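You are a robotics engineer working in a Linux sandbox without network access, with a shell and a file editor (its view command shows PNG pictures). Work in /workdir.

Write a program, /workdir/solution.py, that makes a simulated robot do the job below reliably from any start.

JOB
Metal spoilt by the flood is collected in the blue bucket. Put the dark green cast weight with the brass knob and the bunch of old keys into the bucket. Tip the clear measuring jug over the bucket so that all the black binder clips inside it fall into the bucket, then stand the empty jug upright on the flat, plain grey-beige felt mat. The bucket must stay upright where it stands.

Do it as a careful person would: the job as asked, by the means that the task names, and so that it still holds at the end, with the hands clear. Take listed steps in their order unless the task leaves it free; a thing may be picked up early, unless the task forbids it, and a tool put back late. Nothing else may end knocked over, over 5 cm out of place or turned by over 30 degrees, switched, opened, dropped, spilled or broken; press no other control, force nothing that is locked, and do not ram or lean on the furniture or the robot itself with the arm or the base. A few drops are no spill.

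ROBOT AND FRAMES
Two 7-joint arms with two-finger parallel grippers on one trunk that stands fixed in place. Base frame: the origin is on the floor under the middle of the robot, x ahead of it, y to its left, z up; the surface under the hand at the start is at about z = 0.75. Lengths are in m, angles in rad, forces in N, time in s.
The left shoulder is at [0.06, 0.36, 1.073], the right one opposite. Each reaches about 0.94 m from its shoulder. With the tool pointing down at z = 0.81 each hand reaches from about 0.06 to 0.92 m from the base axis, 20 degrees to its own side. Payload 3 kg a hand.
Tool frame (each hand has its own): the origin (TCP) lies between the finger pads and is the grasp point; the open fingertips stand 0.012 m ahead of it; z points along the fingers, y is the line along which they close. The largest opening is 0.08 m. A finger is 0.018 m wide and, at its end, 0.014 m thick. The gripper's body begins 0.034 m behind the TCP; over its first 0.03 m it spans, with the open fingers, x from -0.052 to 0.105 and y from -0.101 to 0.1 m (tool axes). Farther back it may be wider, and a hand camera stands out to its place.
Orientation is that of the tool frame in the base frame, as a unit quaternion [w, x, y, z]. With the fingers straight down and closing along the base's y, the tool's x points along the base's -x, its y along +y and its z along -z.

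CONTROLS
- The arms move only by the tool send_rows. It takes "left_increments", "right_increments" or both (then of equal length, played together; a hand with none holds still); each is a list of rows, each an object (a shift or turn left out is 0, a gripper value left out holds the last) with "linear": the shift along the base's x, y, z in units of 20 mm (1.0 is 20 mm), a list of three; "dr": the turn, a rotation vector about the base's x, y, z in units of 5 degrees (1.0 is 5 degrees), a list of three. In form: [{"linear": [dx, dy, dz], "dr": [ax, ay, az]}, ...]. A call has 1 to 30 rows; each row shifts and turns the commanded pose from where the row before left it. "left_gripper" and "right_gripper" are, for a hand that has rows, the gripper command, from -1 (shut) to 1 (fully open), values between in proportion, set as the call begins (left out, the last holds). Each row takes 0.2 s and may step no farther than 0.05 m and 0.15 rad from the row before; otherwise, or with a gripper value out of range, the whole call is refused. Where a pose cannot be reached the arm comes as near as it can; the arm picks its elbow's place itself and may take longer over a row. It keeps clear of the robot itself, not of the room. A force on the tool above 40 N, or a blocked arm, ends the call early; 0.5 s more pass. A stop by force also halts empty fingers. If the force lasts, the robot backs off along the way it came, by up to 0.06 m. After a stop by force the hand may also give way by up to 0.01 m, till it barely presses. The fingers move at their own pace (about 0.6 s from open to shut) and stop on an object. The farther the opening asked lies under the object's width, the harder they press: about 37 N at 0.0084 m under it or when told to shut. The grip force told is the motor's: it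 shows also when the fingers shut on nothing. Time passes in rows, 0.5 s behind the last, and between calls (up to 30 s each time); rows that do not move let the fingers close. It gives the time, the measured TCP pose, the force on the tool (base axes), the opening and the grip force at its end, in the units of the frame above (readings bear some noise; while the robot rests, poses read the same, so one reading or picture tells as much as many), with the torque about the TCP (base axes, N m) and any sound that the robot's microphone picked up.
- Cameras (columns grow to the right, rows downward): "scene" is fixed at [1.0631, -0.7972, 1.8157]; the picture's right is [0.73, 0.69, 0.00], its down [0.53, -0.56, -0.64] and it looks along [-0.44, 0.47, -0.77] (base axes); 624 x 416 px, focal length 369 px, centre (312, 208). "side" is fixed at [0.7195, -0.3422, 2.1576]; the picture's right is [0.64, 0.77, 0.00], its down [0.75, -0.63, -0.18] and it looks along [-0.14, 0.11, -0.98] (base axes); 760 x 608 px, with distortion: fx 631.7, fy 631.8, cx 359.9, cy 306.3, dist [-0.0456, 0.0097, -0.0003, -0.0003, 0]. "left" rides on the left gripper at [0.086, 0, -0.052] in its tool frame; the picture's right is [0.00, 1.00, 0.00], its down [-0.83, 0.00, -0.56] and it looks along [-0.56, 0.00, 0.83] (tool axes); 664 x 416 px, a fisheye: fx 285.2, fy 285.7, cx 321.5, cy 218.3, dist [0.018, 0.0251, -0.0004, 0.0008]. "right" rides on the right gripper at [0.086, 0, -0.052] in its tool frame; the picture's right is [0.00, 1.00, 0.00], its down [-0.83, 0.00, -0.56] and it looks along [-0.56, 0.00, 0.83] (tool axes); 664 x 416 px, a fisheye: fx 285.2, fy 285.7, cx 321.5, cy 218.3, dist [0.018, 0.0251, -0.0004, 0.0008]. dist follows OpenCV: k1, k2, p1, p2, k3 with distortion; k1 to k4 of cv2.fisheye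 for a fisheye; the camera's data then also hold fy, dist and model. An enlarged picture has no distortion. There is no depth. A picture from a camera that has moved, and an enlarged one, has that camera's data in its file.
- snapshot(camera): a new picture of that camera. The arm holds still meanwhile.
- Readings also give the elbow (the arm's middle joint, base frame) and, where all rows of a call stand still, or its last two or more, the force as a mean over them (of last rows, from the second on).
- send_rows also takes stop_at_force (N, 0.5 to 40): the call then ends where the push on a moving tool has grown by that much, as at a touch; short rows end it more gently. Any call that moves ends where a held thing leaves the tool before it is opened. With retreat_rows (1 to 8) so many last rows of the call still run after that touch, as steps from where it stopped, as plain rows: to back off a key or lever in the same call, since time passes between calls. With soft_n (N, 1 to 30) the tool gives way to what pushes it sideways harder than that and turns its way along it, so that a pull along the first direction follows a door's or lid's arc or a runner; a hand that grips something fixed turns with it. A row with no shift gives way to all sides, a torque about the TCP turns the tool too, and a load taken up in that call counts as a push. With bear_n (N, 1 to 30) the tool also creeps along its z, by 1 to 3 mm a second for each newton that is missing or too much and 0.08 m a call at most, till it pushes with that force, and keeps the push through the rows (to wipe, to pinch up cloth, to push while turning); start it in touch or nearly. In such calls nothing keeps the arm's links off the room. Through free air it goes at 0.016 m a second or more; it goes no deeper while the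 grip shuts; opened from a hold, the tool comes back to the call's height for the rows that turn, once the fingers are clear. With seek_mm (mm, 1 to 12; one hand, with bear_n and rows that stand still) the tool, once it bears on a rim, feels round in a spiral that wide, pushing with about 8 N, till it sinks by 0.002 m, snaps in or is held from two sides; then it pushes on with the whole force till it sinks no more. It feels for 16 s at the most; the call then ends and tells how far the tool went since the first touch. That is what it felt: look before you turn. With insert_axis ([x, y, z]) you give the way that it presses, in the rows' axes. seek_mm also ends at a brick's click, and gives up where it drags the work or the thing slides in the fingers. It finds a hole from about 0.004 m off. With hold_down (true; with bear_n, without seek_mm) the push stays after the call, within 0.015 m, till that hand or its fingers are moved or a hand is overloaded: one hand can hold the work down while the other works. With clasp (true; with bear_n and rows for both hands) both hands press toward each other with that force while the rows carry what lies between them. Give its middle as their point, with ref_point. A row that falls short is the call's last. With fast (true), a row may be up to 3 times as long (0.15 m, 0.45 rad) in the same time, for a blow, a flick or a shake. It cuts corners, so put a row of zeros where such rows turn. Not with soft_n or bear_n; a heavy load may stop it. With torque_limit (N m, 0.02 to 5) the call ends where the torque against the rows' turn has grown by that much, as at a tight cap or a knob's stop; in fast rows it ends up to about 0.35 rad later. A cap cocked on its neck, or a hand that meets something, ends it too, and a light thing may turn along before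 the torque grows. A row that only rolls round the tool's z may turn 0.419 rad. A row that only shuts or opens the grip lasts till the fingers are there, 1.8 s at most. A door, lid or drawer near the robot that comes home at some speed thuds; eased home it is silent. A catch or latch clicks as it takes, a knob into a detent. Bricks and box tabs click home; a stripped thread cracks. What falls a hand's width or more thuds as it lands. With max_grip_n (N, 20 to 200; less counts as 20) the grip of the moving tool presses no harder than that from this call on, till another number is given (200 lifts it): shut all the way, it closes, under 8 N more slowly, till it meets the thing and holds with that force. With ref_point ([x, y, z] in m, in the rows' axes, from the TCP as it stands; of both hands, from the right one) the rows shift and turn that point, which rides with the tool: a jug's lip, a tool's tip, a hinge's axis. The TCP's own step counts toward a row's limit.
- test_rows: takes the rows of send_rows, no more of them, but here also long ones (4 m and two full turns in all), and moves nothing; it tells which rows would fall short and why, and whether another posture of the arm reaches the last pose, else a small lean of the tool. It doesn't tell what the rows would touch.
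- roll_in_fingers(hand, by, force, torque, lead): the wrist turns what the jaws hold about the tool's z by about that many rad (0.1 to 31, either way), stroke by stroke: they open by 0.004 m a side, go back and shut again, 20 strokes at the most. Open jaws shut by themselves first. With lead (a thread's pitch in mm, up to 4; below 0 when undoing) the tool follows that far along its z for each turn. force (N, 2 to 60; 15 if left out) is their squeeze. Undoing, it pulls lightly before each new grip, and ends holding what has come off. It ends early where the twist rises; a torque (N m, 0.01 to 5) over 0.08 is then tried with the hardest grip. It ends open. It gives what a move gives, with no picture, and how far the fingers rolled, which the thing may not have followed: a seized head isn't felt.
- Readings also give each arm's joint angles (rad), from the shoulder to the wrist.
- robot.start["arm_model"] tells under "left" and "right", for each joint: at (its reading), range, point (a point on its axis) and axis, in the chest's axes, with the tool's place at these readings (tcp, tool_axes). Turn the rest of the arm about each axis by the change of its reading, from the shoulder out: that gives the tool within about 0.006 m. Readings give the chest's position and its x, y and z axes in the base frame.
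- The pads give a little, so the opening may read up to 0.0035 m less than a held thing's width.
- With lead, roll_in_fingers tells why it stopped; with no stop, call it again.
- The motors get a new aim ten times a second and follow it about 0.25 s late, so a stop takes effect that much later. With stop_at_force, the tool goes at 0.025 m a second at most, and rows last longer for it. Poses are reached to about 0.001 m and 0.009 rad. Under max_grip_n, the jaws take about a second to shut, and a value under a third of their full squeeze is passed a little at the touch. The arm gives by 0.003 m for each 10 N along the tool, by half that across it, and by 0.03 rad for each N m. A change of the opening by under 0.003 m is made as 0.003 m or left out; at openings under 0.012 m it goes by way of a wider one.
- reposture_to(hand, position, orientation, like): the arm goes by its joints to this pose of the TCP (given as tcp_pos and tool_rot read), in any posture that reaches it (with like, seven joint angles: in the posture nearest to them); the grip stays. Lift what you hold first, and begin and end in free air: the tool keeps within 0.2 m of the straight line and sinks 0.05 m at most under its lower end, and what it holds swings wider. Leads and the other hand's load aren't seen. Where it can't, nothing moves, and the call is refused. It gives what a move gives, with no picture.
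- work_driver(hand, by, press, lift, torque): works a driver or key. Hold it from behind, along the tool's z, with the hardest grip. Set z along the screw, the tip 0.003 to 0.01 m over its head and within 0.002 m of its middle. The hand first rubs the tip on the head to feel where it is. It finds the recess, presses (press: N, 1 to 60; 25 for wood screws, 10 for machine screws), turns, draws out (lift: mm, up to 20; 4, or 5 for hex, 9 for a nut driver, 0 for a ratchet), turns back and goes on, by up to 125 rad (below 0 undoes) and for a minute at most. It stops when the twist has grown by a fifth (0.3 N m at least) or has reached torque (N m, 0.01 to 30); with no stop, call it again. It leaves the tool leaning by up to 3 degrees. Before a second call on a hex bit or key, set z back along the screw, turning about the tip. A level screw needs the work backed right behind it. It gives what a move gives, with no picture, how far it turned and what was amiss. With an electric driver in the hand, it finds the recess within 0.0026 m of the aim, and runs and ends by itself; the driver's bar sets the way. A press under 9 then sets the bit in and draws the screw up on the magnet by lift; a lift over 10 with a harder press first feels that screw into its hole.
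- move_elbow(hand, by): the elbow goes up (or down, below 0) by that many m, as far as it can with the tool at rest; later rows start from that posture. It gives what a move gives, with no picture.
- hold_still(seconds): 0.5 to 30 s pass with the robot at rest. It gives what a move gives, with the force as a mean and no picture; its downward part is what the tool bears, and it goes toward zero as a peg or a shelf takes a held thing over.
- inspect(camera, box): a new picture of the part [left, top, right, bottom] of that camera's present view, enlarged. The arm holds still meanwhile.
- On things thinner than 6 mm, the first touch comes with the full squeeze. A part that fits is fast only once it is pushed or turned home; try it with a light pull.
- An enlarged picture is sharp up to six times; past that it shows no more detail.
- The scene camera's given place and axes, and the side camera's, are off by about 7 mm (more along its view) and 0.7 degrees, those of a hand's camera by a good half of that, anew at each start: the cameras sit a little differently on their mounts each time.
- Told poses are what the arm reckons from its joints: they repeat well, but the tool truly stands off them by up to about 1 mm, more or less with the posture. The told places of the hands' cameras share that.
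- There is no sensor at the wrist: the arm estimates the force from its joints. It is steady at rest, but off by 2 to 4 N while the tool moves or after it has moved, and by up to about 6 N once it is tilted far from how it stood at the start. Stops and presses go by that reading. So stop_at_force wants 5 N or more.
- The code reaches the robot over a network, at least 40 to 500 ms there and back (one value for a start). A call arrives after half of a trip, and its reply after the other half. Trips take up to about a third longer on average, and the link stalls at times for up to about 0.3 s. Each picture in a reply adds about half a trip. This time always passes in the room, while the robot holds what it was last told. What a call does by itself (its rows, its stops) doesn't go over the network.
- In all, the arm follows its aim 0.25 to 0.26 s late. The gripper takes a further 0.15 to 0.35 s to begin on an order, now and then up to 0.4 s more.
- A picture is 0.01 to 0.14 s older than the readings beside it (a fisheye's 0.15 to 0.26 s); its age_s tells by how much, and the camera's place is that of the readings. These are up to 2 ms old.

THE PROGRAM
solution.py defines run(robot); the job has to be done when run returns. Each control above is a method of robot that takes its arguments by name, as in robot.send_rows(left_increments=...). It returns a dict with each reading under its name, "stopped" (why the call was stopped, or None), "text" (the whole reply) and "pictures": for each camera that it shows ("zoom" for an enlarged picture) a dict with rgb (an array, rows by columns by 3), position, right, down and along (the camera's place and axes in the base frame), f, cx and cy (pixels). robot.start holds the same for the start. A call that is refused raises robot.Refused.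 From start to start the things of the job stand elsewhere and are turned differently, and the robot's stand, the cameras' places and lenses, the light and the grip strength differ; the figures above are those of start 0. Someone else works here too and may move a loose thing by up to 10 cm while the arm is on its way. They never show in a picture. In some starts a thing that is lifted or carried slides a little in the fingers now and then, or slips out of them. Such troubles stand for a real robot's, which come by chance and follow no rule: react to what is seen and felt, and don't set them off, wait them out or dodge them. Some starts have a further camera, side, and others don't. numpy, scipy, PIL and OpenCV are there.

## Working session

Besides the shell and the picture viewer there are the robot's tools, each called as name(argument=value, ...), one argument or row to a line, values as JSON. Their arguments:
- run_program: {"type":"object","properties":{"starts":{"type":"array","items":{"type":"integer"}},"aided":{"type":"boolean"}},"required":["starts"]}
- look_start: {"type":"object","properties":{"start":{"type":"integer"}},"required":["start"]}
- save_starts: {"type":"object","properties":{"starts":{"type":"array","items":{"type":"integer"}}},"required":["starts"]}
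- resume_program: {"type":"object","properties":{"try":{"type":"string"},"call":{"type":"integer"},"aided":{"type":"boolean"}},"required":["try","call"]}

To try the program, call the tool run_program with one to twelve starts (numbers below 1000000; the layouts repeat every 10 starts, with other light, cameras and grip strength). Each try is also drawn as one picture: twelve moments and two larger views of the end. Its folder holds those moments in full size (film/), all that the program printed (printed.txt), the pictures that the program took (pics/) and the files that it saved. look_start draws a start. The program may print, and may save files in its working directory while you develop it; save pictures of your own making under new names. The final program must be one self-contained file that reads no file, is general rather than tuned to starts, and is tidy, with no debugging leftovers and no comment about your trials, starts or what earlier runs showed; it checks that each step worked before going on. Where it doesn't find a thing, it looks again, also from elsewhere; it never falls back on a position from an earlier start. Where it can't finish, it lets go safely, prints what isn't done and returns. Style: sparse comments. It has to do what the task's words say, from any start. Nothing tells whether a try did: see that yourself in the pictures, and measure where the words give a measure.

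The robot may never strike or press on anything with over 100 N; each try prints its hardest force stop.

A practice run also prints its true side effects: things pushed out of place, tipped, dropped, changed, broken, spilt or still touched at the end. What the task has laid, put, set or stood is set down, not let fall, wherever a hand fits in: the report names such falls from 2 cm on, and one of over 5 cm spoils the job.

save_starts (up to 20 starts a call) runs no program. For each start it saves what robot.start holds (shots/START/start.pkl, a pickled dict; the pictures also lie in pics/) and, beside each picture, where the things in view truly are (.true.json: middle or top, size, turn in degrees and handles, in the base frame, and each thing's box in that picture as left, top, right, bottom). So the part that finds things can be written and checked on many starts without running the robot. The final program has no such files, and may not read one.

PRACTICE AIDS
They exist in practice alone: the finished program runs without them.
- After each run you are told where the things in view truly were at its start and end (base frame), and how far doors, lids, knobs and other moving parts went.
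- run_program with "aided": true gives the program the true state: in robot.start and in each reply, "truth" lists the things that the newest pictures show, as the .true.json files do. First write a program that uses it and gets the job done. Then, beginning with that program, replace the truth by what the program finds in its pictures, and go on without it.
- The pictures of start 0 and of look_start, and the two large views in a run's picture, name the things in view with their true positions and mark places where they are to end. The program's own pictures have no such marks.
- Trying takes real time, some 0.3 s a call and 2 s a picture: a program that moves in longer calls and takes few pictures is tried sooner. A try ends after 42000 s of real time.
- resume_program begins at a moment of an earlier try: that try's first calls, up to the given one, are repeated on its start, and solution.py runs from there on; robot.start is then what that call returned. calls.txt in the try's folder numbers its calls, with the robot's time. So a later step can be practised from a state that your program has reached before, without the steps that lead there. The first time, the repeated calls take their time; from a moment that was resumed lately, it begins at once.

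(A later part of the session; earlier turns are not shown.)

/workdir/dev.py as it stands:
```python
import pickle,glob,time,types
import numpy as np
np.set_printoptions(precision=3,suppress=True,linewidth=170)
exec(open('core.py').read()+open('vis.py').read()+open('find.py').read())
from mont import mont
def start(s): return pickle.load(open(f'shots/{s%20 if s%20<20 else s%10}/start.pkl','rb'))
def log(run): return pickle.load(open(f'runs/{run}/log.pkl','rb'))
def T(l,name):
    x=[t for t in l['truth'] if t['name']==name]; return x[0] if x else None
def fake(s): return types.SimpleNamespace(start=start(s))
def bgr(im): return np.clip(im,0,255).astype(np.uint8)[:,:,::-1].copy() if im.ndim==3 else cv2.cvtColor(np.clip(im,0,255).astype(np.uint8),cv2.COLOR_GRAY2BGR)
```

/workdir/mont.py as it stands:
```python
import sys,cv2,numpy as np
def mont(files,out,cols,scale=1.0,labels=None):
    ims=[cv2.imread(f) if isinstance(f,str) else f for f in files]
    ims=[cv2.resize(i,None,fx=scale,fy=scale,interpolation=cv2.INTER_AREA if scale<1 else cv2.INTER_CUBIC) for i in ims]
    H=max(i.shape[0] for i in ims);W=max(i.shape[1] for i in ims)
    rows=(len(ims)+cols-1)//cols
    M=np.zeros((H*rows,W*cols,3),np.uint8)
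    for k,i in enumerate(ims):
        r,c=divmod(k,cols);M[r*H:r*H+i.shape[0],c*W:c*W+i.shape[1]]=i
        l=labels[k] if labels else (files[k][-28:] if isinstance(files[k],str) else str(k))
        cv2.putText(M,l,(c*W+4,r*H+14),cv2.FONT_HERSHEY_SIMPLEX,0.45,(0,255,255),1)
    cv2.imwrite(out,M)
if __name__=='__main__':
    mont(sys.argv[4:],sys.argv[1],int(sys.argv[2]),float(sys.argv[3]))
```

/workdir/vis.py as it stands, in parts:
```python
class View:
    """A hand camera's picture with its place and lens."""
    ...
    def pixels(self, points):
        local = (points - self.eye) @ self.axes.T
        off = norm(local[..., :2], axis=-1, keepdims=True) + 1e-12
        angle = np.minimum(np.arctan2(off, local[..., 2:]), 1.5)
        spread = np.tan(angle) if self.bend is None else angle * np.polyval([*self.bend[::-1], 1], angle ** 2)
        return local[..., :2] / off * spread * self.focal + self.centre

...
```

run_program(
  starts=[0,5,4],
  aided=true,
)

```text
start 0: the program ran to its end; ended at 227 s after 139 calls; force stops 0; side effects: none; picture: runs/015_start0/film.png
truly, at the start (base frame, m): bench weight middle [0.62, 0.373, 0.777], turned 7.0 degrees; bucket middle [0.608, 0.004, 0.882], turned -14.0 degrees; bunch of keys middle [0.722, 0.453, 0.753], turned -178.0 degrees; measuring jug middle [0.635, -0.292, 0.822], turned 180.0 degrees; binder clip middle [0.667, -0.292, 0.762], turned -90.0 degrees; binder clip middle [0.643, -0.292, 0.778], turned -90.0 degrees; pressing felt middle [0.544, -0.621, 0.752], turned 52.0 degrees; bucket handle middle [0.576, -0.125, 0.988], turned to 93.0 degrees (shut 93.0, open -93.0)
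truly, at the end (base frame, m): bench weight middle [0.607, 0.011, 0.781], turned 8.0 degrees; bucket middle [0.608, 0.005, 0.882], turned -14.0 degrees; bunch of keys middle [0.619, 0.076, 0.757], turned -168.0 degrees; measuring jug middle [0.534, -0.608, 0.827], turned 158.0 degrees; binder clip middle [0.666, 0.016, 0.775], turned -34.0 degrees; binder clip middle [0.544, -0.036, 0.762], turned 74.0 degrees; pressing felt middle [0.544, -0.621, 0.752], turned 52.0 degrees
truly, parts that move: bucket handle turns from 93 (shut) to -93 (open) degrees: 93 at the start, 93 to 93 on the way, 93 at the end; wet hardback cover turns from 0 (shut) to 178 (open) degrees: -0 at the start, -0 to -0 on the way, -0 at the end
Done.

start 5: the program ran to its end; ended at 230 s after 105 calls; force stops 0; side effects: none; picture: runs/015_start5/film.png
truly, at the start (base frame, m): bench weight middle [0.722, 0.198, 0.777], turned -89.0 degrees; bucket middle [0.668, -0.078, 0.882], turned -32.0 degrees; bunch of keys middle [0.829, 0.281, 0.753], turned 160.0 degrees; measuring jug middle [0.685, -0.348, 0.822], turned -180.0 degrees; binder clip middle [0.717, -0.348, 0.762], turned -90.0 degrees; binder clip middle [0.694, -0.348, 0.778], turned -90.0 degrees; pressing felt middle [0.72, -0.541, 0.752], turned 12.0 degrees; bucket handle middle [0.598, -0.191, 0.988], turned to 93.0 degrees (shut 93.0, open -93.0)
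truly, at the end (base frame, m): bench weight middle [0.663, -0.079, 0.781], turned -89.0 degrees; bucket middle [0.668, -0.078, 0.882], turned -32.0 degrees; bunch of keys middle [0.662, -0.083, 0.811], turned 159.0 degrees; measuring jug middle [0.711, -0.538, 0.827], turned 160.0 degrees; binder clip middle [0.717, -0.096, 0.762], turned 15.0 degrees; binder clip middle [0.712, -0.023, 0.762], turned 8.0 degrees; pressing felt middle [0.72, -0.541, 0.752], turned 12.0 degrees; bucket handle middle [0.598, -0.191, 0.988], turned to 93.0 degrees (shut 93.0, open -93.0)
truly, parts that move: bucket handle turns from 93 (shut) to -93 (open) degrees: 93 at the start, 93 to 93 on the way, 93 at the end; wet hardback cover turns from 0 (shut) to 178 (open) degrees: -0 at the start, -0 to -0 on the way, -0 at the end
Done.

start 4: the program ran to its end; ended at 159 s after 97 calls; force stops 0; side effects: none; picture: runs/015_start4/film.png
truly, at the start (base frame, m): bench weight middle [0.436, 0.235, 0.777], turned -42.0 degrees; bucket middle [0.657, 0.15, 0.882], turned 90.0 degrees; bunch of keys middle [0.767, 0.505, 0.753], turned -140.0 degrees; measuring jug middle [0.622, -0.18, 0.822], turned -180.0 degrees; binder clip middle [0.654, -0.18, 0.762], turned -90.0 degrees; binder clip middle [0.631, -0.18, 0.778], turned -90.0 degrees; pressing felt middle [0.547, -0.482, 0.752], turned 67.0 degrees
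truly, at the end (base frame, m): bench weight middle [0.653, 0.156, 0.781], turned -44.0 degrees; bucket middle [0.659, 0.151, 0.882], turned 89.0 degrees; bunch of keys middle [0.718, 0.189, 0.757], turned -96.0 degrees; measuring jug middle [0.547, -0.483, 0.827], turned 168.0 degrees; binder clip middle [0.66, 0.236, 0.779], turned 61.0 degrees; binder clip middle [0.606, 0.09, 0.756], turned -129.0 degrees; pressing felt middle [0.547, -0.482, 0.752], turned 67.0 degrees
truly, parts that move: bucket handle turns from 93 (shut) to -93 (open) degrees: 93 at the start, 93 to 93 on the way, 93 at the end; wet hardback cover turns from 0 (shut) to 178 (open) degrees: -0 at the start, -0 to -0 on the way, -0 at the end
Done.
```

View /workdir/runs/015_start0/film.png

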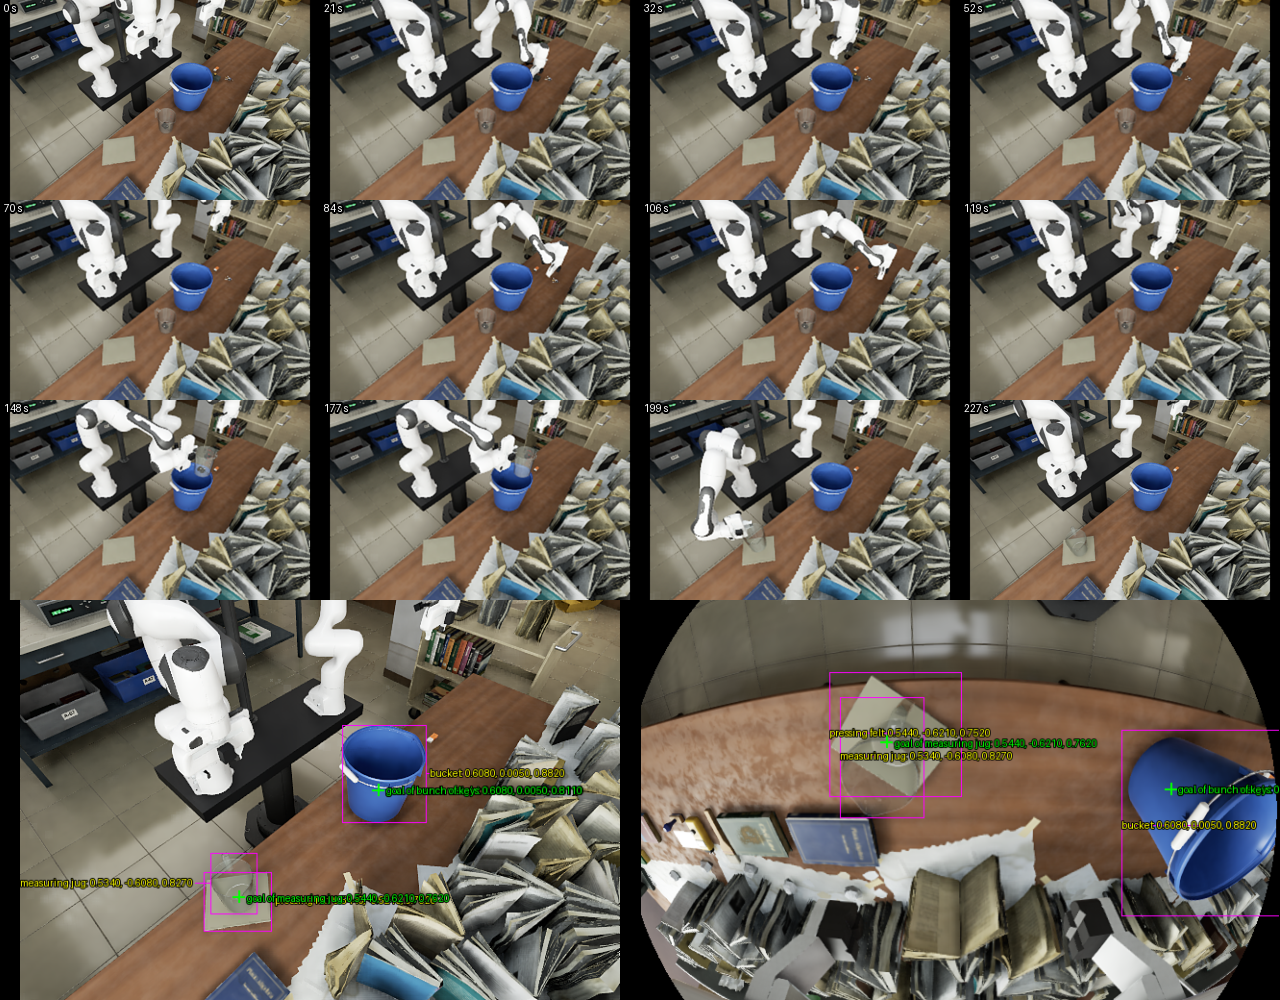

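```bash
cd /workdir; for s in 0 5 4; do echo == $s; cut -c1-190 runs/015_start$s/events.txt; done
```

```text
== 0
   0    #0 find_bucket (0.35,) [0.606 0.007] y0 s0.66 err [-2.  3.]
   0    #1 find_bucket (0.35,) [0.609 0.028] y0 s0.40 err [ 1. 24.]
   4    #2 find_bucket (0.11,) [0.609 0.006] y0 s0.60 err [1. 2.]
   4    #2 find_bucket (0.02,) [0.608 0.006] y0 s0.62 err [0. 2.]
   4    #3 bucket_contents  [0. 0.]
   7    #4 find_weight (0.33,) [0.618 0.377] y6 s0.68 err [-2.  4.]
  11    #5 find_weight (0.11,) [0.624 0.374] y8 s0.71 err [4. 1.]
  11    #6 find_weight (0.015,) [0.625 0.372] y7 s0.71 err [ 5. -1.]
  15    #7 find_weight (0.11,) [0.619 0.377] y7 s0.79 err [-1.  4.]
  15    #8 find_weight (0.015,) [0.621 0.376] y7 s0.87 err [1. 3.]
  15    #7 find_back  0.921155271132529
  15 measure (np.True_, (([0.6212, 0.3724]), ('ERR', ([ 1.2, -0.6]), 'dyaw 0', 'tilt', 0))) (cpu 0.3)
  15 plan_pick ('yaw0 lean0', 'r 0.367', 'back 0.92', 4) (cpu 0.0)
  17    #9 find_weight (0.04,) [0.619 0.376] y7 s0.77 err [-1.  3.]
  22   grip left 0.0234 [0.6203 0.3728 0.7963]
  23   ! stopped in row 2 (left hand): the held thing left the tool; the commanded pose is now the measured one [] L [0.6218, 0.3721, 0.8567] R [0.4492, -0.4999, 1.2002]
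  23   short left [0.6218 0.3721 0.8567] for [0.621 0.372 0.856] e commanded pose is now the measured one [ 0.22   0.384 -0.237  2.178  0.162  0.593 -0.133]
  27 pick (True, 0.0) (cpu 0.1)
  27 plan_lowering ('yaw0 lean0', ([0.608, 0.006, 0.88 ])) (cpu 0.0)
  30 deliver False (cpu 0.0)
  32    #10 find_bucket (0.11,) [0.608 0.006] y0 s0.62 err [0. 2.]
  32    #10 find_bucket (0.02,) [0.608 0.006] y0 s0.62 err [0. 2.]
  32    #11 bucket_contents  [0. 0.]
  35    #12 find_weight (0.33,) [0.621 0.376] y8 s0.71 err [-1.  4.]
  39    #13 find_weight (0.11,) [0.626 0.373] y8 s0.72 err [4. 1.]
  39    #14 find_weight (0.015,) [0.627 0.371] y8 s0.71 err [ 5. -1.]
  43    #15 find_weight (0.11,) [0.621 0.375] y8 s0.80 err [-1.  3.]
  43    #16 find_weight (0.015,) [0.622 0.375] y8 s0.87 err [0. 3.]
  43    #15 find_back  0.9228662870990099
  43 measure (np.True_, (([0.6229, 0.3709]), ('ERR', ([ 0.9, -1.1]), 'dyaw -0', 'tilt', 0))) (cpu 0.2)
  43 plan_pick ('yaw0 lean0', 'r 0.365', 'back 0.92', 4) (cpu 0.0)
  46    #17 find_weight (0.04,) [0.62  0.375] y8 s0.74 err [-2.  3.]
  50   grip left 0.0234 [0.6229 0.3708 0.796 ]
  56 pick (True, 0.0234) (cpu 0.1)
  56 plan_lowering ('yaw-0 lean0', ([0.608, 0.006, 0.88 ])) (cpu 0.0)
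  58    #18 find_bucket (0.11,) [0.608 0.007] y0 s0.38 err [0. 3.]
  65 deliver True (cpu 0.1)
  66    #19 find_bucket (0.11,) [0.608 0.008] y0 s0.60 err [0. 3.]
  66    #19 find_bucket (0.02,) [0.608 0.008] y0 s0.61 err [0. 3.]
  66    #20 bucket_contents  [0.005845 0.000371]
  67    #21 find_bucket (0.11,) [0.609 0.009] y0 s0.59 err [1. 4.]
  67    #21 find_bucket (0.02,) [0.609 0.008] y0 s0.60 err [1. 3.]
  67    #22 bucket_contents  [0.005831 0.000371]
  70    #23 find_keys (0.33,) [0.722 0.456] y184 s0.79 err [-0.  3.]
  74    #24 find_keys (0.11,) [0.728 0.452] y184 s0.84 err [ 6. -1.]
  74    #25 find_keys (0.015,) [0.728 0.453] y184 s0.86 err [ 6. -0.]
  79    #26 find_keys (0.11,) [0.723 0.455] y184 s0.85 err [1. 2.]
  79    #27 find_keys (0.015,) [0.723 0.456] y184 s0.87 err [1. 3.]
  79    #26 find_back  0.951685025053065
  79 measure (np.True_, (([0.7237, 0.4524]), ('ERR', ([ 1.7, -0.6]), 'dyaw 2', 'tilt', 0))) (cpu 0.7)
  79 plan_pick ('yaw4 lean0', 'r 0.459', 'back 0.95', 4) (cpu 0.0)
  82   moved bunch of keys [0.722, 0.453] -178.0 -> [0.78, 0.471] -160.0 L [0.7228, 0.4525, 0.8224] R [0.4493, -0.4999, 1.2001]
  82    #28 find_keys (0.04,) None
  87 pick (False, 0.0659) (cpu 0.2)
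  89    #29 find_keys (0.33,) [0.781 0.473] y202 s0.81 err [1. 2.]
  93    #30 find_keys (0.11,) [0.786 0.471] y202 s0.85 err [ 6. -0.]
  93    #31 find_keys (0.015,) [0.786 0.471] y202 s0.86 err [ 6. -0.]
  97    #32 find_keys (0.11,) [0.781 0.473] y202 s0.86 err [1. 2.]
  97    #33 find_keys (0.015,) [0.782 0.474] y202 s0.89 err [2. 3.]
  97    #32 find_back  0.9500424168456225
  97 measure (np.True_, (([0.782 , 0.4701]), ('ERR', ([ 2. , -0.9]), 'dyaw 2', 'tilt', 0))) (cpu 0.8)
  97 plan_pick ('yaw22 lean0', 'r 0.493', 'back 0.95', 4) (cpu 0.0)
 100    #34 find_keys (0.04,) [0.78  0.473] y204 s0.82 err [-0.  2.]
 105   grip left 0.0497 [0.7821 0.4708 0.7622]
 110 pick (True, 0.0497) (cpu 0.2)
 110 plan_lowering ('yaw22 lean0', ([0.609, 0.008, 0.88 ])) (cpu 0.0)
 112    #35 find_bucket (0.11,) [0.605 0.005] y0 s0.32 err [-3.  0.]
 114   ! stopped in row 9 (left hand): the held thing left the tool; the commanded pose is now the measured one ['heard: thud'] L [0.6083, 0.0077, 0.8903] R [0.4493, -0.4998, 1.2001]
 114   short left [0.6083 0.0077 0.8903] for [0.609 0.008 0.88 ] e commanded pose is now the measured one [ 1.257  0.707 -0.787  1.775  0.614  0.93   0.585]
 117 deliver True (cpu 0.1)
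 119    #36 find_bucket (0.11,) [0.608 0.009] y0 s0.61 err [0. 4.]
 119    #36 find_bucket (0.02,) [0.608 0.009] y0 s0.60 err [-0.  4.]
 119    #37 bucket_contents  [0.006849 0.001041]
 124    #39 find_mat (0.35,) [ 0.545 -0.613] y54 s0.91 err [1. 8.]
 125    #40 find_jug (0.33,) [ 0.654 -0.279] y4 s0.66 err [ 4. 13.]
 129    #41 find_jug (0.11,) [ 0.644 -0.29 ] y2 s0.75 err [-6.  2.]
 129    #42 find_jug (0.015,) [ 0.642 -0.291] y2 s0.66 err [-8.  1.]
 133    #43 find_jug (0.11,) [ 0.651 -0.283] y2 s0.73 err [1. 9.]
 133    #44 find_jug (0.015,) [ 0.651 -0.284] y0 s0.67 err [1. 8.]
 133 measure (np.True_, (([ 0.6508, -0.292 ]), ('ERR', ([ 0.8, -0. ]), 'dyaw 0', 'tilt', 0))) (cpu 2.8)
 139    #45 find_jug_floor ((0.75),) [ 0.657 -0.292] y0 s0.43 err [ 7. -0.]
 142   grip right 0.0097 [ 0.5795 -0.2921  0.8832]
 145 hook_jug (True, 0.0097) (cpu 0.1)
 145 plan_pour ((136.0), ([ 0.598, -0.009,  1.175]), ([ 0.52,  0.86, -0.  ])) (cpu 0.0)
 148    #46 find_bucket (0.11,) None
 155   ! None ['heard: thud, thud'] L [0.588, 0.3676, 1.2006] R [0.5978, -0.0094, 1.175]
 162    #47 dark_area  0.000923
 177    #48 dark_area  0.000935
 194    #49 dark_area  0.00082
 194 pour (True, 0.0097) (cpu 0.2)
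 203   short right [ 0.4785 -0.588   0.8879] for [ 0.479 -0.589  0.874] row's line, as far along as the tool got [-0.45   0.67  -0.518  2.128  1.408  1.958 -1.241]
 207 stand_jug 0 (cpu 0.0)
 210    #50 find_mat (0.35,) [ 0.545 -0.613] y54 s0.80 err [1. 8.]
 213    #51 find_jug (0.33,) [ 0.552 -0.608] y338 s0.53 err [5. 6.]
 216    #52 find_jug (0.11,) [ 0.54  -0.614] y338 s0.54 err [-8. -0.]
 216    #53 find_jug (0.015,) [ 0.54  -0.612] y340 s0.44 err [-8.  1.]
 221    #54 find_jug (0.11,) [ 0.548 -0.607] y338 s0.53 err [0. 7.]
 221    #55 find_jug (0.015,) [ 0.549 -0.606] y338 s0.47 err [1. 8.]
 221 measure (np.True_, (([ 0.5486, -0.6143]), ('ERR', ([ 0.7, -0.7]), 'dyaw 0', 'tilt', 0))) (cpu 2.8)
 221    #56 dark_area  0.0
== 5
   0    #0 find_bucket (0.35,) [ 0.66  -0.083] y0 s0.57 err [-8. -5.]
   0    #1 find_bucket (0.35,) [ 0.669 -0.078] y0 s0.56 err [1. 0.]
   5    #2 find_bucket (0.11,) [ 0.663 -0.081] y0 s0.54 err [-5. -3.]
   5    #2 find_bucket (0.02,) [ 0.663 -0.081] y0 s0.54 err [-5. -3.]
   5    #3 bucket_contents  [0.002324 0.      ]
  10    #4 find_weight (0.33,) [0.711 0.196] y90 s0.63 err [-11.  -2.]
  15    #5 find_weight (0.11,) [0.717 0.203] y91 s0.70 err [-5.  5.]
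  15    #6 find_weight (0.015,) [0.718 0.201] y90 s0.81 err [-4.  3.]
  21    #7 find_weight (0.11,) [0.716 0.193] y90 s0.79 err [-6. -5.]
  21    #8 find_weight (0.015,) [0.717 0.193] y91 s0.90 err [-5. -5.]
  21    #7 find_back  1.0218299773684107
  21 measure (np.True_, (([0.7218, 0.1967]), ('ERR', ([-0.2, -1.3]), 'dyaw -0', 'tilt', 0))) (cpu 0.3)
  21 plan_pick ('yaw-90 lean12', 'r 0.284', 'back 1.02', 4) (cpu 1.5)
  29    #9 find_weight (0.04,) [0.72  0.207] y90 s0.59 err [-2.  9.]
  34   grip left 0.0235 [0.7217 0.1967 0.7962]
  40 pick (True, 0.0235) (cpu 1.6)
  40 plan_lowering ('yaw-90 lean0', ([ 0.663, -0.081,  0.88 ])) (cpu 0.0)
  42    #10 find_bucket (0.11,) [ 0.665 -0.074] y0 s0.41 err [-3.  4.]
  49 deliver True (cpu 0.1)
  53    #11 find_bucket (0.11,) [ 0.663 -0.082] y0 s0.54 err [-5. -4.]
  53    #11 find_bucket (0.02,) [ 0.663 -0.082] y0 s0.54 err [-5. -4.]
  53    #12 bucket_contents  [0.00759  0.000381]
  56    #13 find_bucket (0.11,) [ 0.663 -0.082] y0 s0.56 err [-5. -4.]
  56    #13 find_bucket (0.02,) [ 0.663 -0.082] y0 s0.55 err [-5. -4.]
  56    #14 bucket_contents  [0.007757 0.000381]
  61    #15 find_keys (0.33,) [0.82  0.276] y166 s0.76 err [-9. -5.]
  66    #16 find_keys (0.11,) [0.825 0.284] y160 s0.84 err [-4.  3.]
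  66    #17 find_keys (0.015,) [0.826 0.284] y162 s0.89 err [-3.  3.]
  71    #18 find_keys (0.11,) [0.824 0.275] y162 s0.87 err [-5. -6.]
  71    #19 find_keys (0.015,) [0.825 0.276] y162 s0.90 err [-4. -5.]
  71    #18 find_back  0.9974507762237828
  71 measure (np.True_, (([0.8295, 0.2798]), ('ERR', ([ 0.5, -1.2]), 'dyaw 2', 'tilt', 0))) (cpu 0.8)
  71 plan_pick ('yaw-18 lean0', 'r 0.398', 'back 1.00', 4) (cpu 0.0)
  76    #20 find_keys (0.04,) [0.825 0.28 ] y164 s0.83 err [-4. -1.]
  82   grip left 0.0496 [0.8296 0.2797 0.7625]
  88 pick (True, 0.0496) (cpu 0.2)
  88 plan_lowering ('yaw-18 lean0', ([ 0.663, -0.082,  0.88 ])) (cpu 0.0)
  90    #21 find_bucket (0.11,) [ 0.666 -0.081] y0 s0.35 err [-2. -3.]
  97 deliver True (cpu 0.1)
  99    #22 find_bucket (0.11,) [ 0.662 -0.081] y0 s0.55 err [-6. -3.]
  99    #22 find_bucket (0.02,) [ 0.662 -0.081] y0 s0.54 err [-6. -3.]
  99    #23 bucket_contents  [0.007266 0.001443]
 106    #25 find_mat (0.35,) [ 0.72  -0.543] y12 s0.95 err [ 0. -2.]
 108    #26 find_jug (0.33,) [ 0.701 -0.347] y2 s0.56 err [1. 1.]
 113    #27 find_jug (0.11,) [ 0.7  -0.35] y2 s0.76 err [-0. -2.]
 113    #28 find_jug (0.015,) [ 0.699 -0.349] y2 s0.67 err [-1. -1.]
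 119    #29 find_jug (0.11,) [ 0.7   -0.348] y0 s0.79 err [ 0. -0.]
 119    #30 find_jug (0.015,) [ 0.7   -0.348] y0 s0.69 err [0. 0.]
 119 measure (np.True_, (([ 0.7006, -0.3491]), ('ERR', ([ 0.6, -1.1]), 'dyaw 0', 'tilt', 0))) (cpu 2.6)
 126    #31 find_jug_floor ((0.75),) [ 0.701 -0.347] y0 s0.52 err [1. 1.]
 130   grip right 0.0095 [ 0.6287 -0.3496  0.8836]
 134 hook_jug (True, 0.0095) (cpu 0.1)
 134 plan_pour ((136.0), ([ 0.649, -0.097,  1.175]), ([ 0.65,  0.76, -0.  ])) (cpu 0.0)
 136    #32 find_bucket (0.11,) [ 0.664 -0.089] y0 s0.33 err [ -4. -11.]
 145   ! None ['heard: thud, thud'] L [0.6425, 0.2791, 1.1997] R [0.6498, -0.097, 1.175]
 152    #33 dark_area  0.000263
 169    #34 dark_area  0.00037
 188    #35 dark_area  0.00011399999999999999
 188 pour (True, 0.0095) (cpu 0.2)
 197   short right [ 0.6538 -0.5181  0.8881] for [ 0.654 -0.519  0.874] row's line, as far along as the tool got [-0.487  0.744 -0.138  1.869  1.606  1.662 -1.035]
 203 stand_jug 0 (cpu 0.0)
 206    #36 find_mat (0.35,) [ 0.72  -0.543] y12 s0.89 err [ 0. -2.]
 210    #37 find_jug (0.33,) [ 0.727 -0.545] y340 s0.53 err [ 2. -1.]
 214    #38 find_jug (0.11,) [ 0.725 -0.544] y342 s0.62 err [-0. -1.]
 214    #39 find_jug (0.015,) [ 0.724 -0.543] y342 s0.53 err [-1. -0.]
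 220    #40 find_jug (0.11,) [ 0.725 -0.544] y340 s0.63 err [ 0. -1.]
 220    #41 find_jug (0.015,) [ 0.726 -0.543] y340 s0.57 err [0. 0.]
 220 measure (np.True_, (([ 0.7249, -0.5441]), ('ERR', ([-0.2, -0.9]), 'dyaw 0', 'tilt', 0))) (cpu 2.7)
 220    #42 dark_area  0.0
== 4
   0    #0 find_bucket (0.35,) [0.652 0.157] y0 s0.66 err [-5.  7.]
   0    #1 find_bucket (0.35,) [0.653 0.153] y0 s0.49 err [-4.  3.]
   5    #2 find_bucket (0.11,) [0.656 0.155] y0 s0.67 err [-1.  5.]
   5    #2 find_bucket (0.02,) [0.655 0.155] y0 s0.66 err [-2.  5.]
   5    #3 bucket_contents  [0.001953 0.      ]
   8    #4 find_weight (0.33,) [0.433 0.246] y137 s0.43 LYING err [-3. 11.]
  13    #5 find_weight (0.11,) [0.439 0.238] y137 s0.65 err [3. 3.]
  13    #6 find_weight (0.015,) [0.442 0.238] y137 s0.49 LYING err [6. 3.]
  17    #7 find_weight (0.11,) [0.434 0.239] y137 s0.79 err [-2.  4.]
  17    #8 find_weight (0.015,) [0.435 0.239] y137 s0.79 err [-1.  4.]
  17    #7 find_back  0.7383504310308654
  17 measure (np.True_, (([0.4384, 0.2353]), ('ERR', ([2.4, 0.3]), 'dyaw -1', 'tilt', 0))) (cpu 0.3)
  17 plan_pick ('yaw0 lean12', 'r 0.232', 'back 0.74', 4) (cpu 0.0)
  20    #9 find_weight (0.04,) [0.428 0.242] y137 s0.50 LYING err [-8.  7.]
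  26   grip left 0.0232 [0.4391 0.2357 0.7958]
  30 pick (True, 0.0232) (cpu 0.1)
  30 plan_lowering ('yaw0 lean0', ([0.655, 0.155, 0.88 ])) (cpu 0.0)
  33    #10 find_bucket (0.11,) [0.657 0.154] y0 s0.45 err [-0.  4.]
  40 deliver True (cpu 0.1)
  41    #11 find_bucket (0.11,) [0.658 0.155] y0 s0.66 err [-1.  4.]
  41    #11 find_bucket (0.02,) [0.658 0.155] y0 s0.67 err [-1.  4.]
  41    #12 bucket_contents  [0.007078 0.000383]
  43    #13 find_bucket (0.11,) [0.658 0.155] y0 s0.67 err [-1.  4.]
  43    #13 find_bucket (0.02,) [0.658 0.155] y0 s0.68 err [-1.  4.]
  43    #14 bucket_contents  [0.007364 0.000411]
  47    #15 find_keys (0.33,) [0.766 0.508] y224 s0.72 err [-1.  3.]
  47    #16 find_keys (0.11,) [0.766 0.508] y224 s0.72 err [-1.  3.]
  47    #17 find_keys (0.015,) [0.768 0.509] y222 s0.82 err [1. 4.]
  47    #18 find_keys (0.11,) [0.766 0.508] y224 s0.72 err [-1.  3.]
  47    #19 find_keys (0.015,) [0.768 0.509] y222 s0.82 err [1. 4.]
  47    #18 find_back  0.896148694228822
  47 measure (np.True_, (([0.7681, 0.5092]), ('ERR', ([1.1, 4.2]), 'dyaw 2', 'tilt', 0))) (cpu 0.7)
  47 plan_pick ('yaw42 lean0', 'r 0.370', 'back 0.90', 4) (cpu 0.0)
  53    #20 find_keys (0.04,) [0.763 0.506] y224 s0.85 err [-4.  1.]
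  58   grip left 0.0492 [0.7677 0.5094 0.7625]
  63 pick (True, 0.0492) (cpu 0.2)
  63 plan_lowering ('yaw42 lean0', ([0.658, 0.155, 0.88 ])) (cpu 0.0)
  64   ! stopped in row 6 (left hand): the held thing left the tool; the commanded pose is now the measured one ['heard: thud'] L [0.6672, 0.1836, 1.0912] R [0.4495, -0.5004, 1.2]
  64   short left [0.6672 0.1836 1.0912] for [0.658 0.155 1.092] e commanded pose is now the measured one [ 0.113  0.248  0.19   1.696 -0.051  1.203  1.054]
  67 deliver True (cpu 0.0)
  69    #21 find_bucket (0.11,) [0.658 0.155] y0 s0.65 err [-1.  4.]
  69    #21 find_bucket (0.02,) [0.658 0.155] y0 s0.66 err [-1.  4.]
  69    #22 bucket_contents  [0.008934 0.000976]
  74    #24 find_mat (0.35,) [ 0.541 -0.478] y66 s0.95 err [-6.  4.]
  75    #25 find_jug (0.33,) [ 0.633 -0.18 ] y4 s0.74 err [-4.  0.]
  80    #26 find_jug (0.11,) [ 0.633 -0.183] y2 s0.76 err [-4. -3.]
  80    #27 find_jug (0.015,) [ 0.633 -0.183] y2 s0.63 err [-4. -3.]
  85    #28 find_jug (0.11,) [ 0.634 -0.178] y0 s0.79 err [-3.  2.]
  85    #29 find_jug (0.015,) [ 0.633 -0.177] y0 s0.66 err [-4.  3.]
  85 measure (np.True_, (([ 0.6363, -0.1805]), ('ERR', ([-0.7, -0.5]), 'dyaw 0', 'tilt', 0))) (cpu 2.6)
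  91    #30 find_jug_floor ((0.75),) [ 0.633 -0.177] y0 s0.52 err [-4.  3.]
  94   grip right 0.0096 [ 0.5654 -0.1806  0.8834]
  97 hook_jug (True, 0.0136) (cpu 0.1)
  97 plan_pour ((136.0), ([0.649, 0.137, 1.175]), ([ 0.41,  0.91, -0.  ])) (cpu 0.0)
 100    #31 find_bucket (0.11,) None
 104   ! None ['heard: thud, thud'] L [0.6371, 0.5145, 1.1997] R [0.6513, 0.1372, 1.1745]
 115    #32 dark_area  5.9e-05
 115 pour (True, 0.012) (cpu 0.1)
 122   short right [ 0.475  -0.4535  0.9408] for [ 0.475 -0.454  0.874] row's line, as far along as the tool got [-0.154  0.323 -0.583  2.517  1.503  1.782 -1.243]
 126   short right [ 0.4747 -0.4535  0.9238] for [ 0.475 -0.454  0.874] row's line, as far along as the tool got [-0.178  0.377 -0.553  2.498  1.508  1.791 -1.742]
 130   short right [ 0.475  -0.4532  0.8925] for [ 0.475 -0.454  0.874] row's line, as far along as the tool got [-0.216  0.482 -0.508  2.461  1.532  1.819 -2.133]
 133   short right [ 0.475  -0.4541  0.8872] for [ 0.475 -0.454  0.874] row's line, as far along as the tool got [-0.223  0.494 -0.499  2.454  1.529  1.81  -2.21 ]
 138 stand_jug 0 (cpu 0.1)
 142    #33 find_mat (0.35,) [ 0.542 -0.479] y66 s0.90 err [-5.  3.]
 143    #34 find_jug (0.33,) [ 0.559 -0.485] y348 s0.66 err [-3.  1.]
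 147    #35 find_jug (0.11,) [ 0.557 -0.489] y348 s0.61 err [-5. -3.]
 147    #36 find_jug (0.015,) [ 0.557 -0.488] y350 s0.53 err [-5. -2.]
 152    #37 find_jug (0.11,) [ 0.559 -0.484] y348 s0.62 err [-3.  2.]
 152    #38 find_jug (0.015,) [ 0.558 -0.483] y348 s0.55 err [-3.  3.]
 152 measure (np.True_, (([ 0.5604, -0.4865]), ('ERR', ([-1.2, -0.4]), 'dyaw 0', 'tilt', 0))) (cpu 2.8)
 152    #39 dark_area  0.0
```

```bash
cd /workdir
cat > t.py <<'E'
from dev import *
ims=[]
for run,ns in (('015_start0',(46,47)),('015_start5',(33,)),('015_start4',(6,7,9))):
    L=log(run)
    for n in ns:
        l=L[n]; v=View(l['pic'],l['rot'],l['width']); im=bgr(v.rgb)
        for name,a in l['calls']:
            if name=='dark_area':
                t=np.linspace(0,6.3,40); P=a[0]+a[1]*np.c_[np.cos(t),np.sin(t),0*t]
                cv2.polylines(im,[v.pixels(P).astype(np.int32)],True,(0,255,0),1)
        ims.append(cv2.resize(im,(664,416)) if im.shape[0]!=416 else im)
mont(ims,'v/a.png',2,1)
E
python3 t.py
```

```text
(no output)
```

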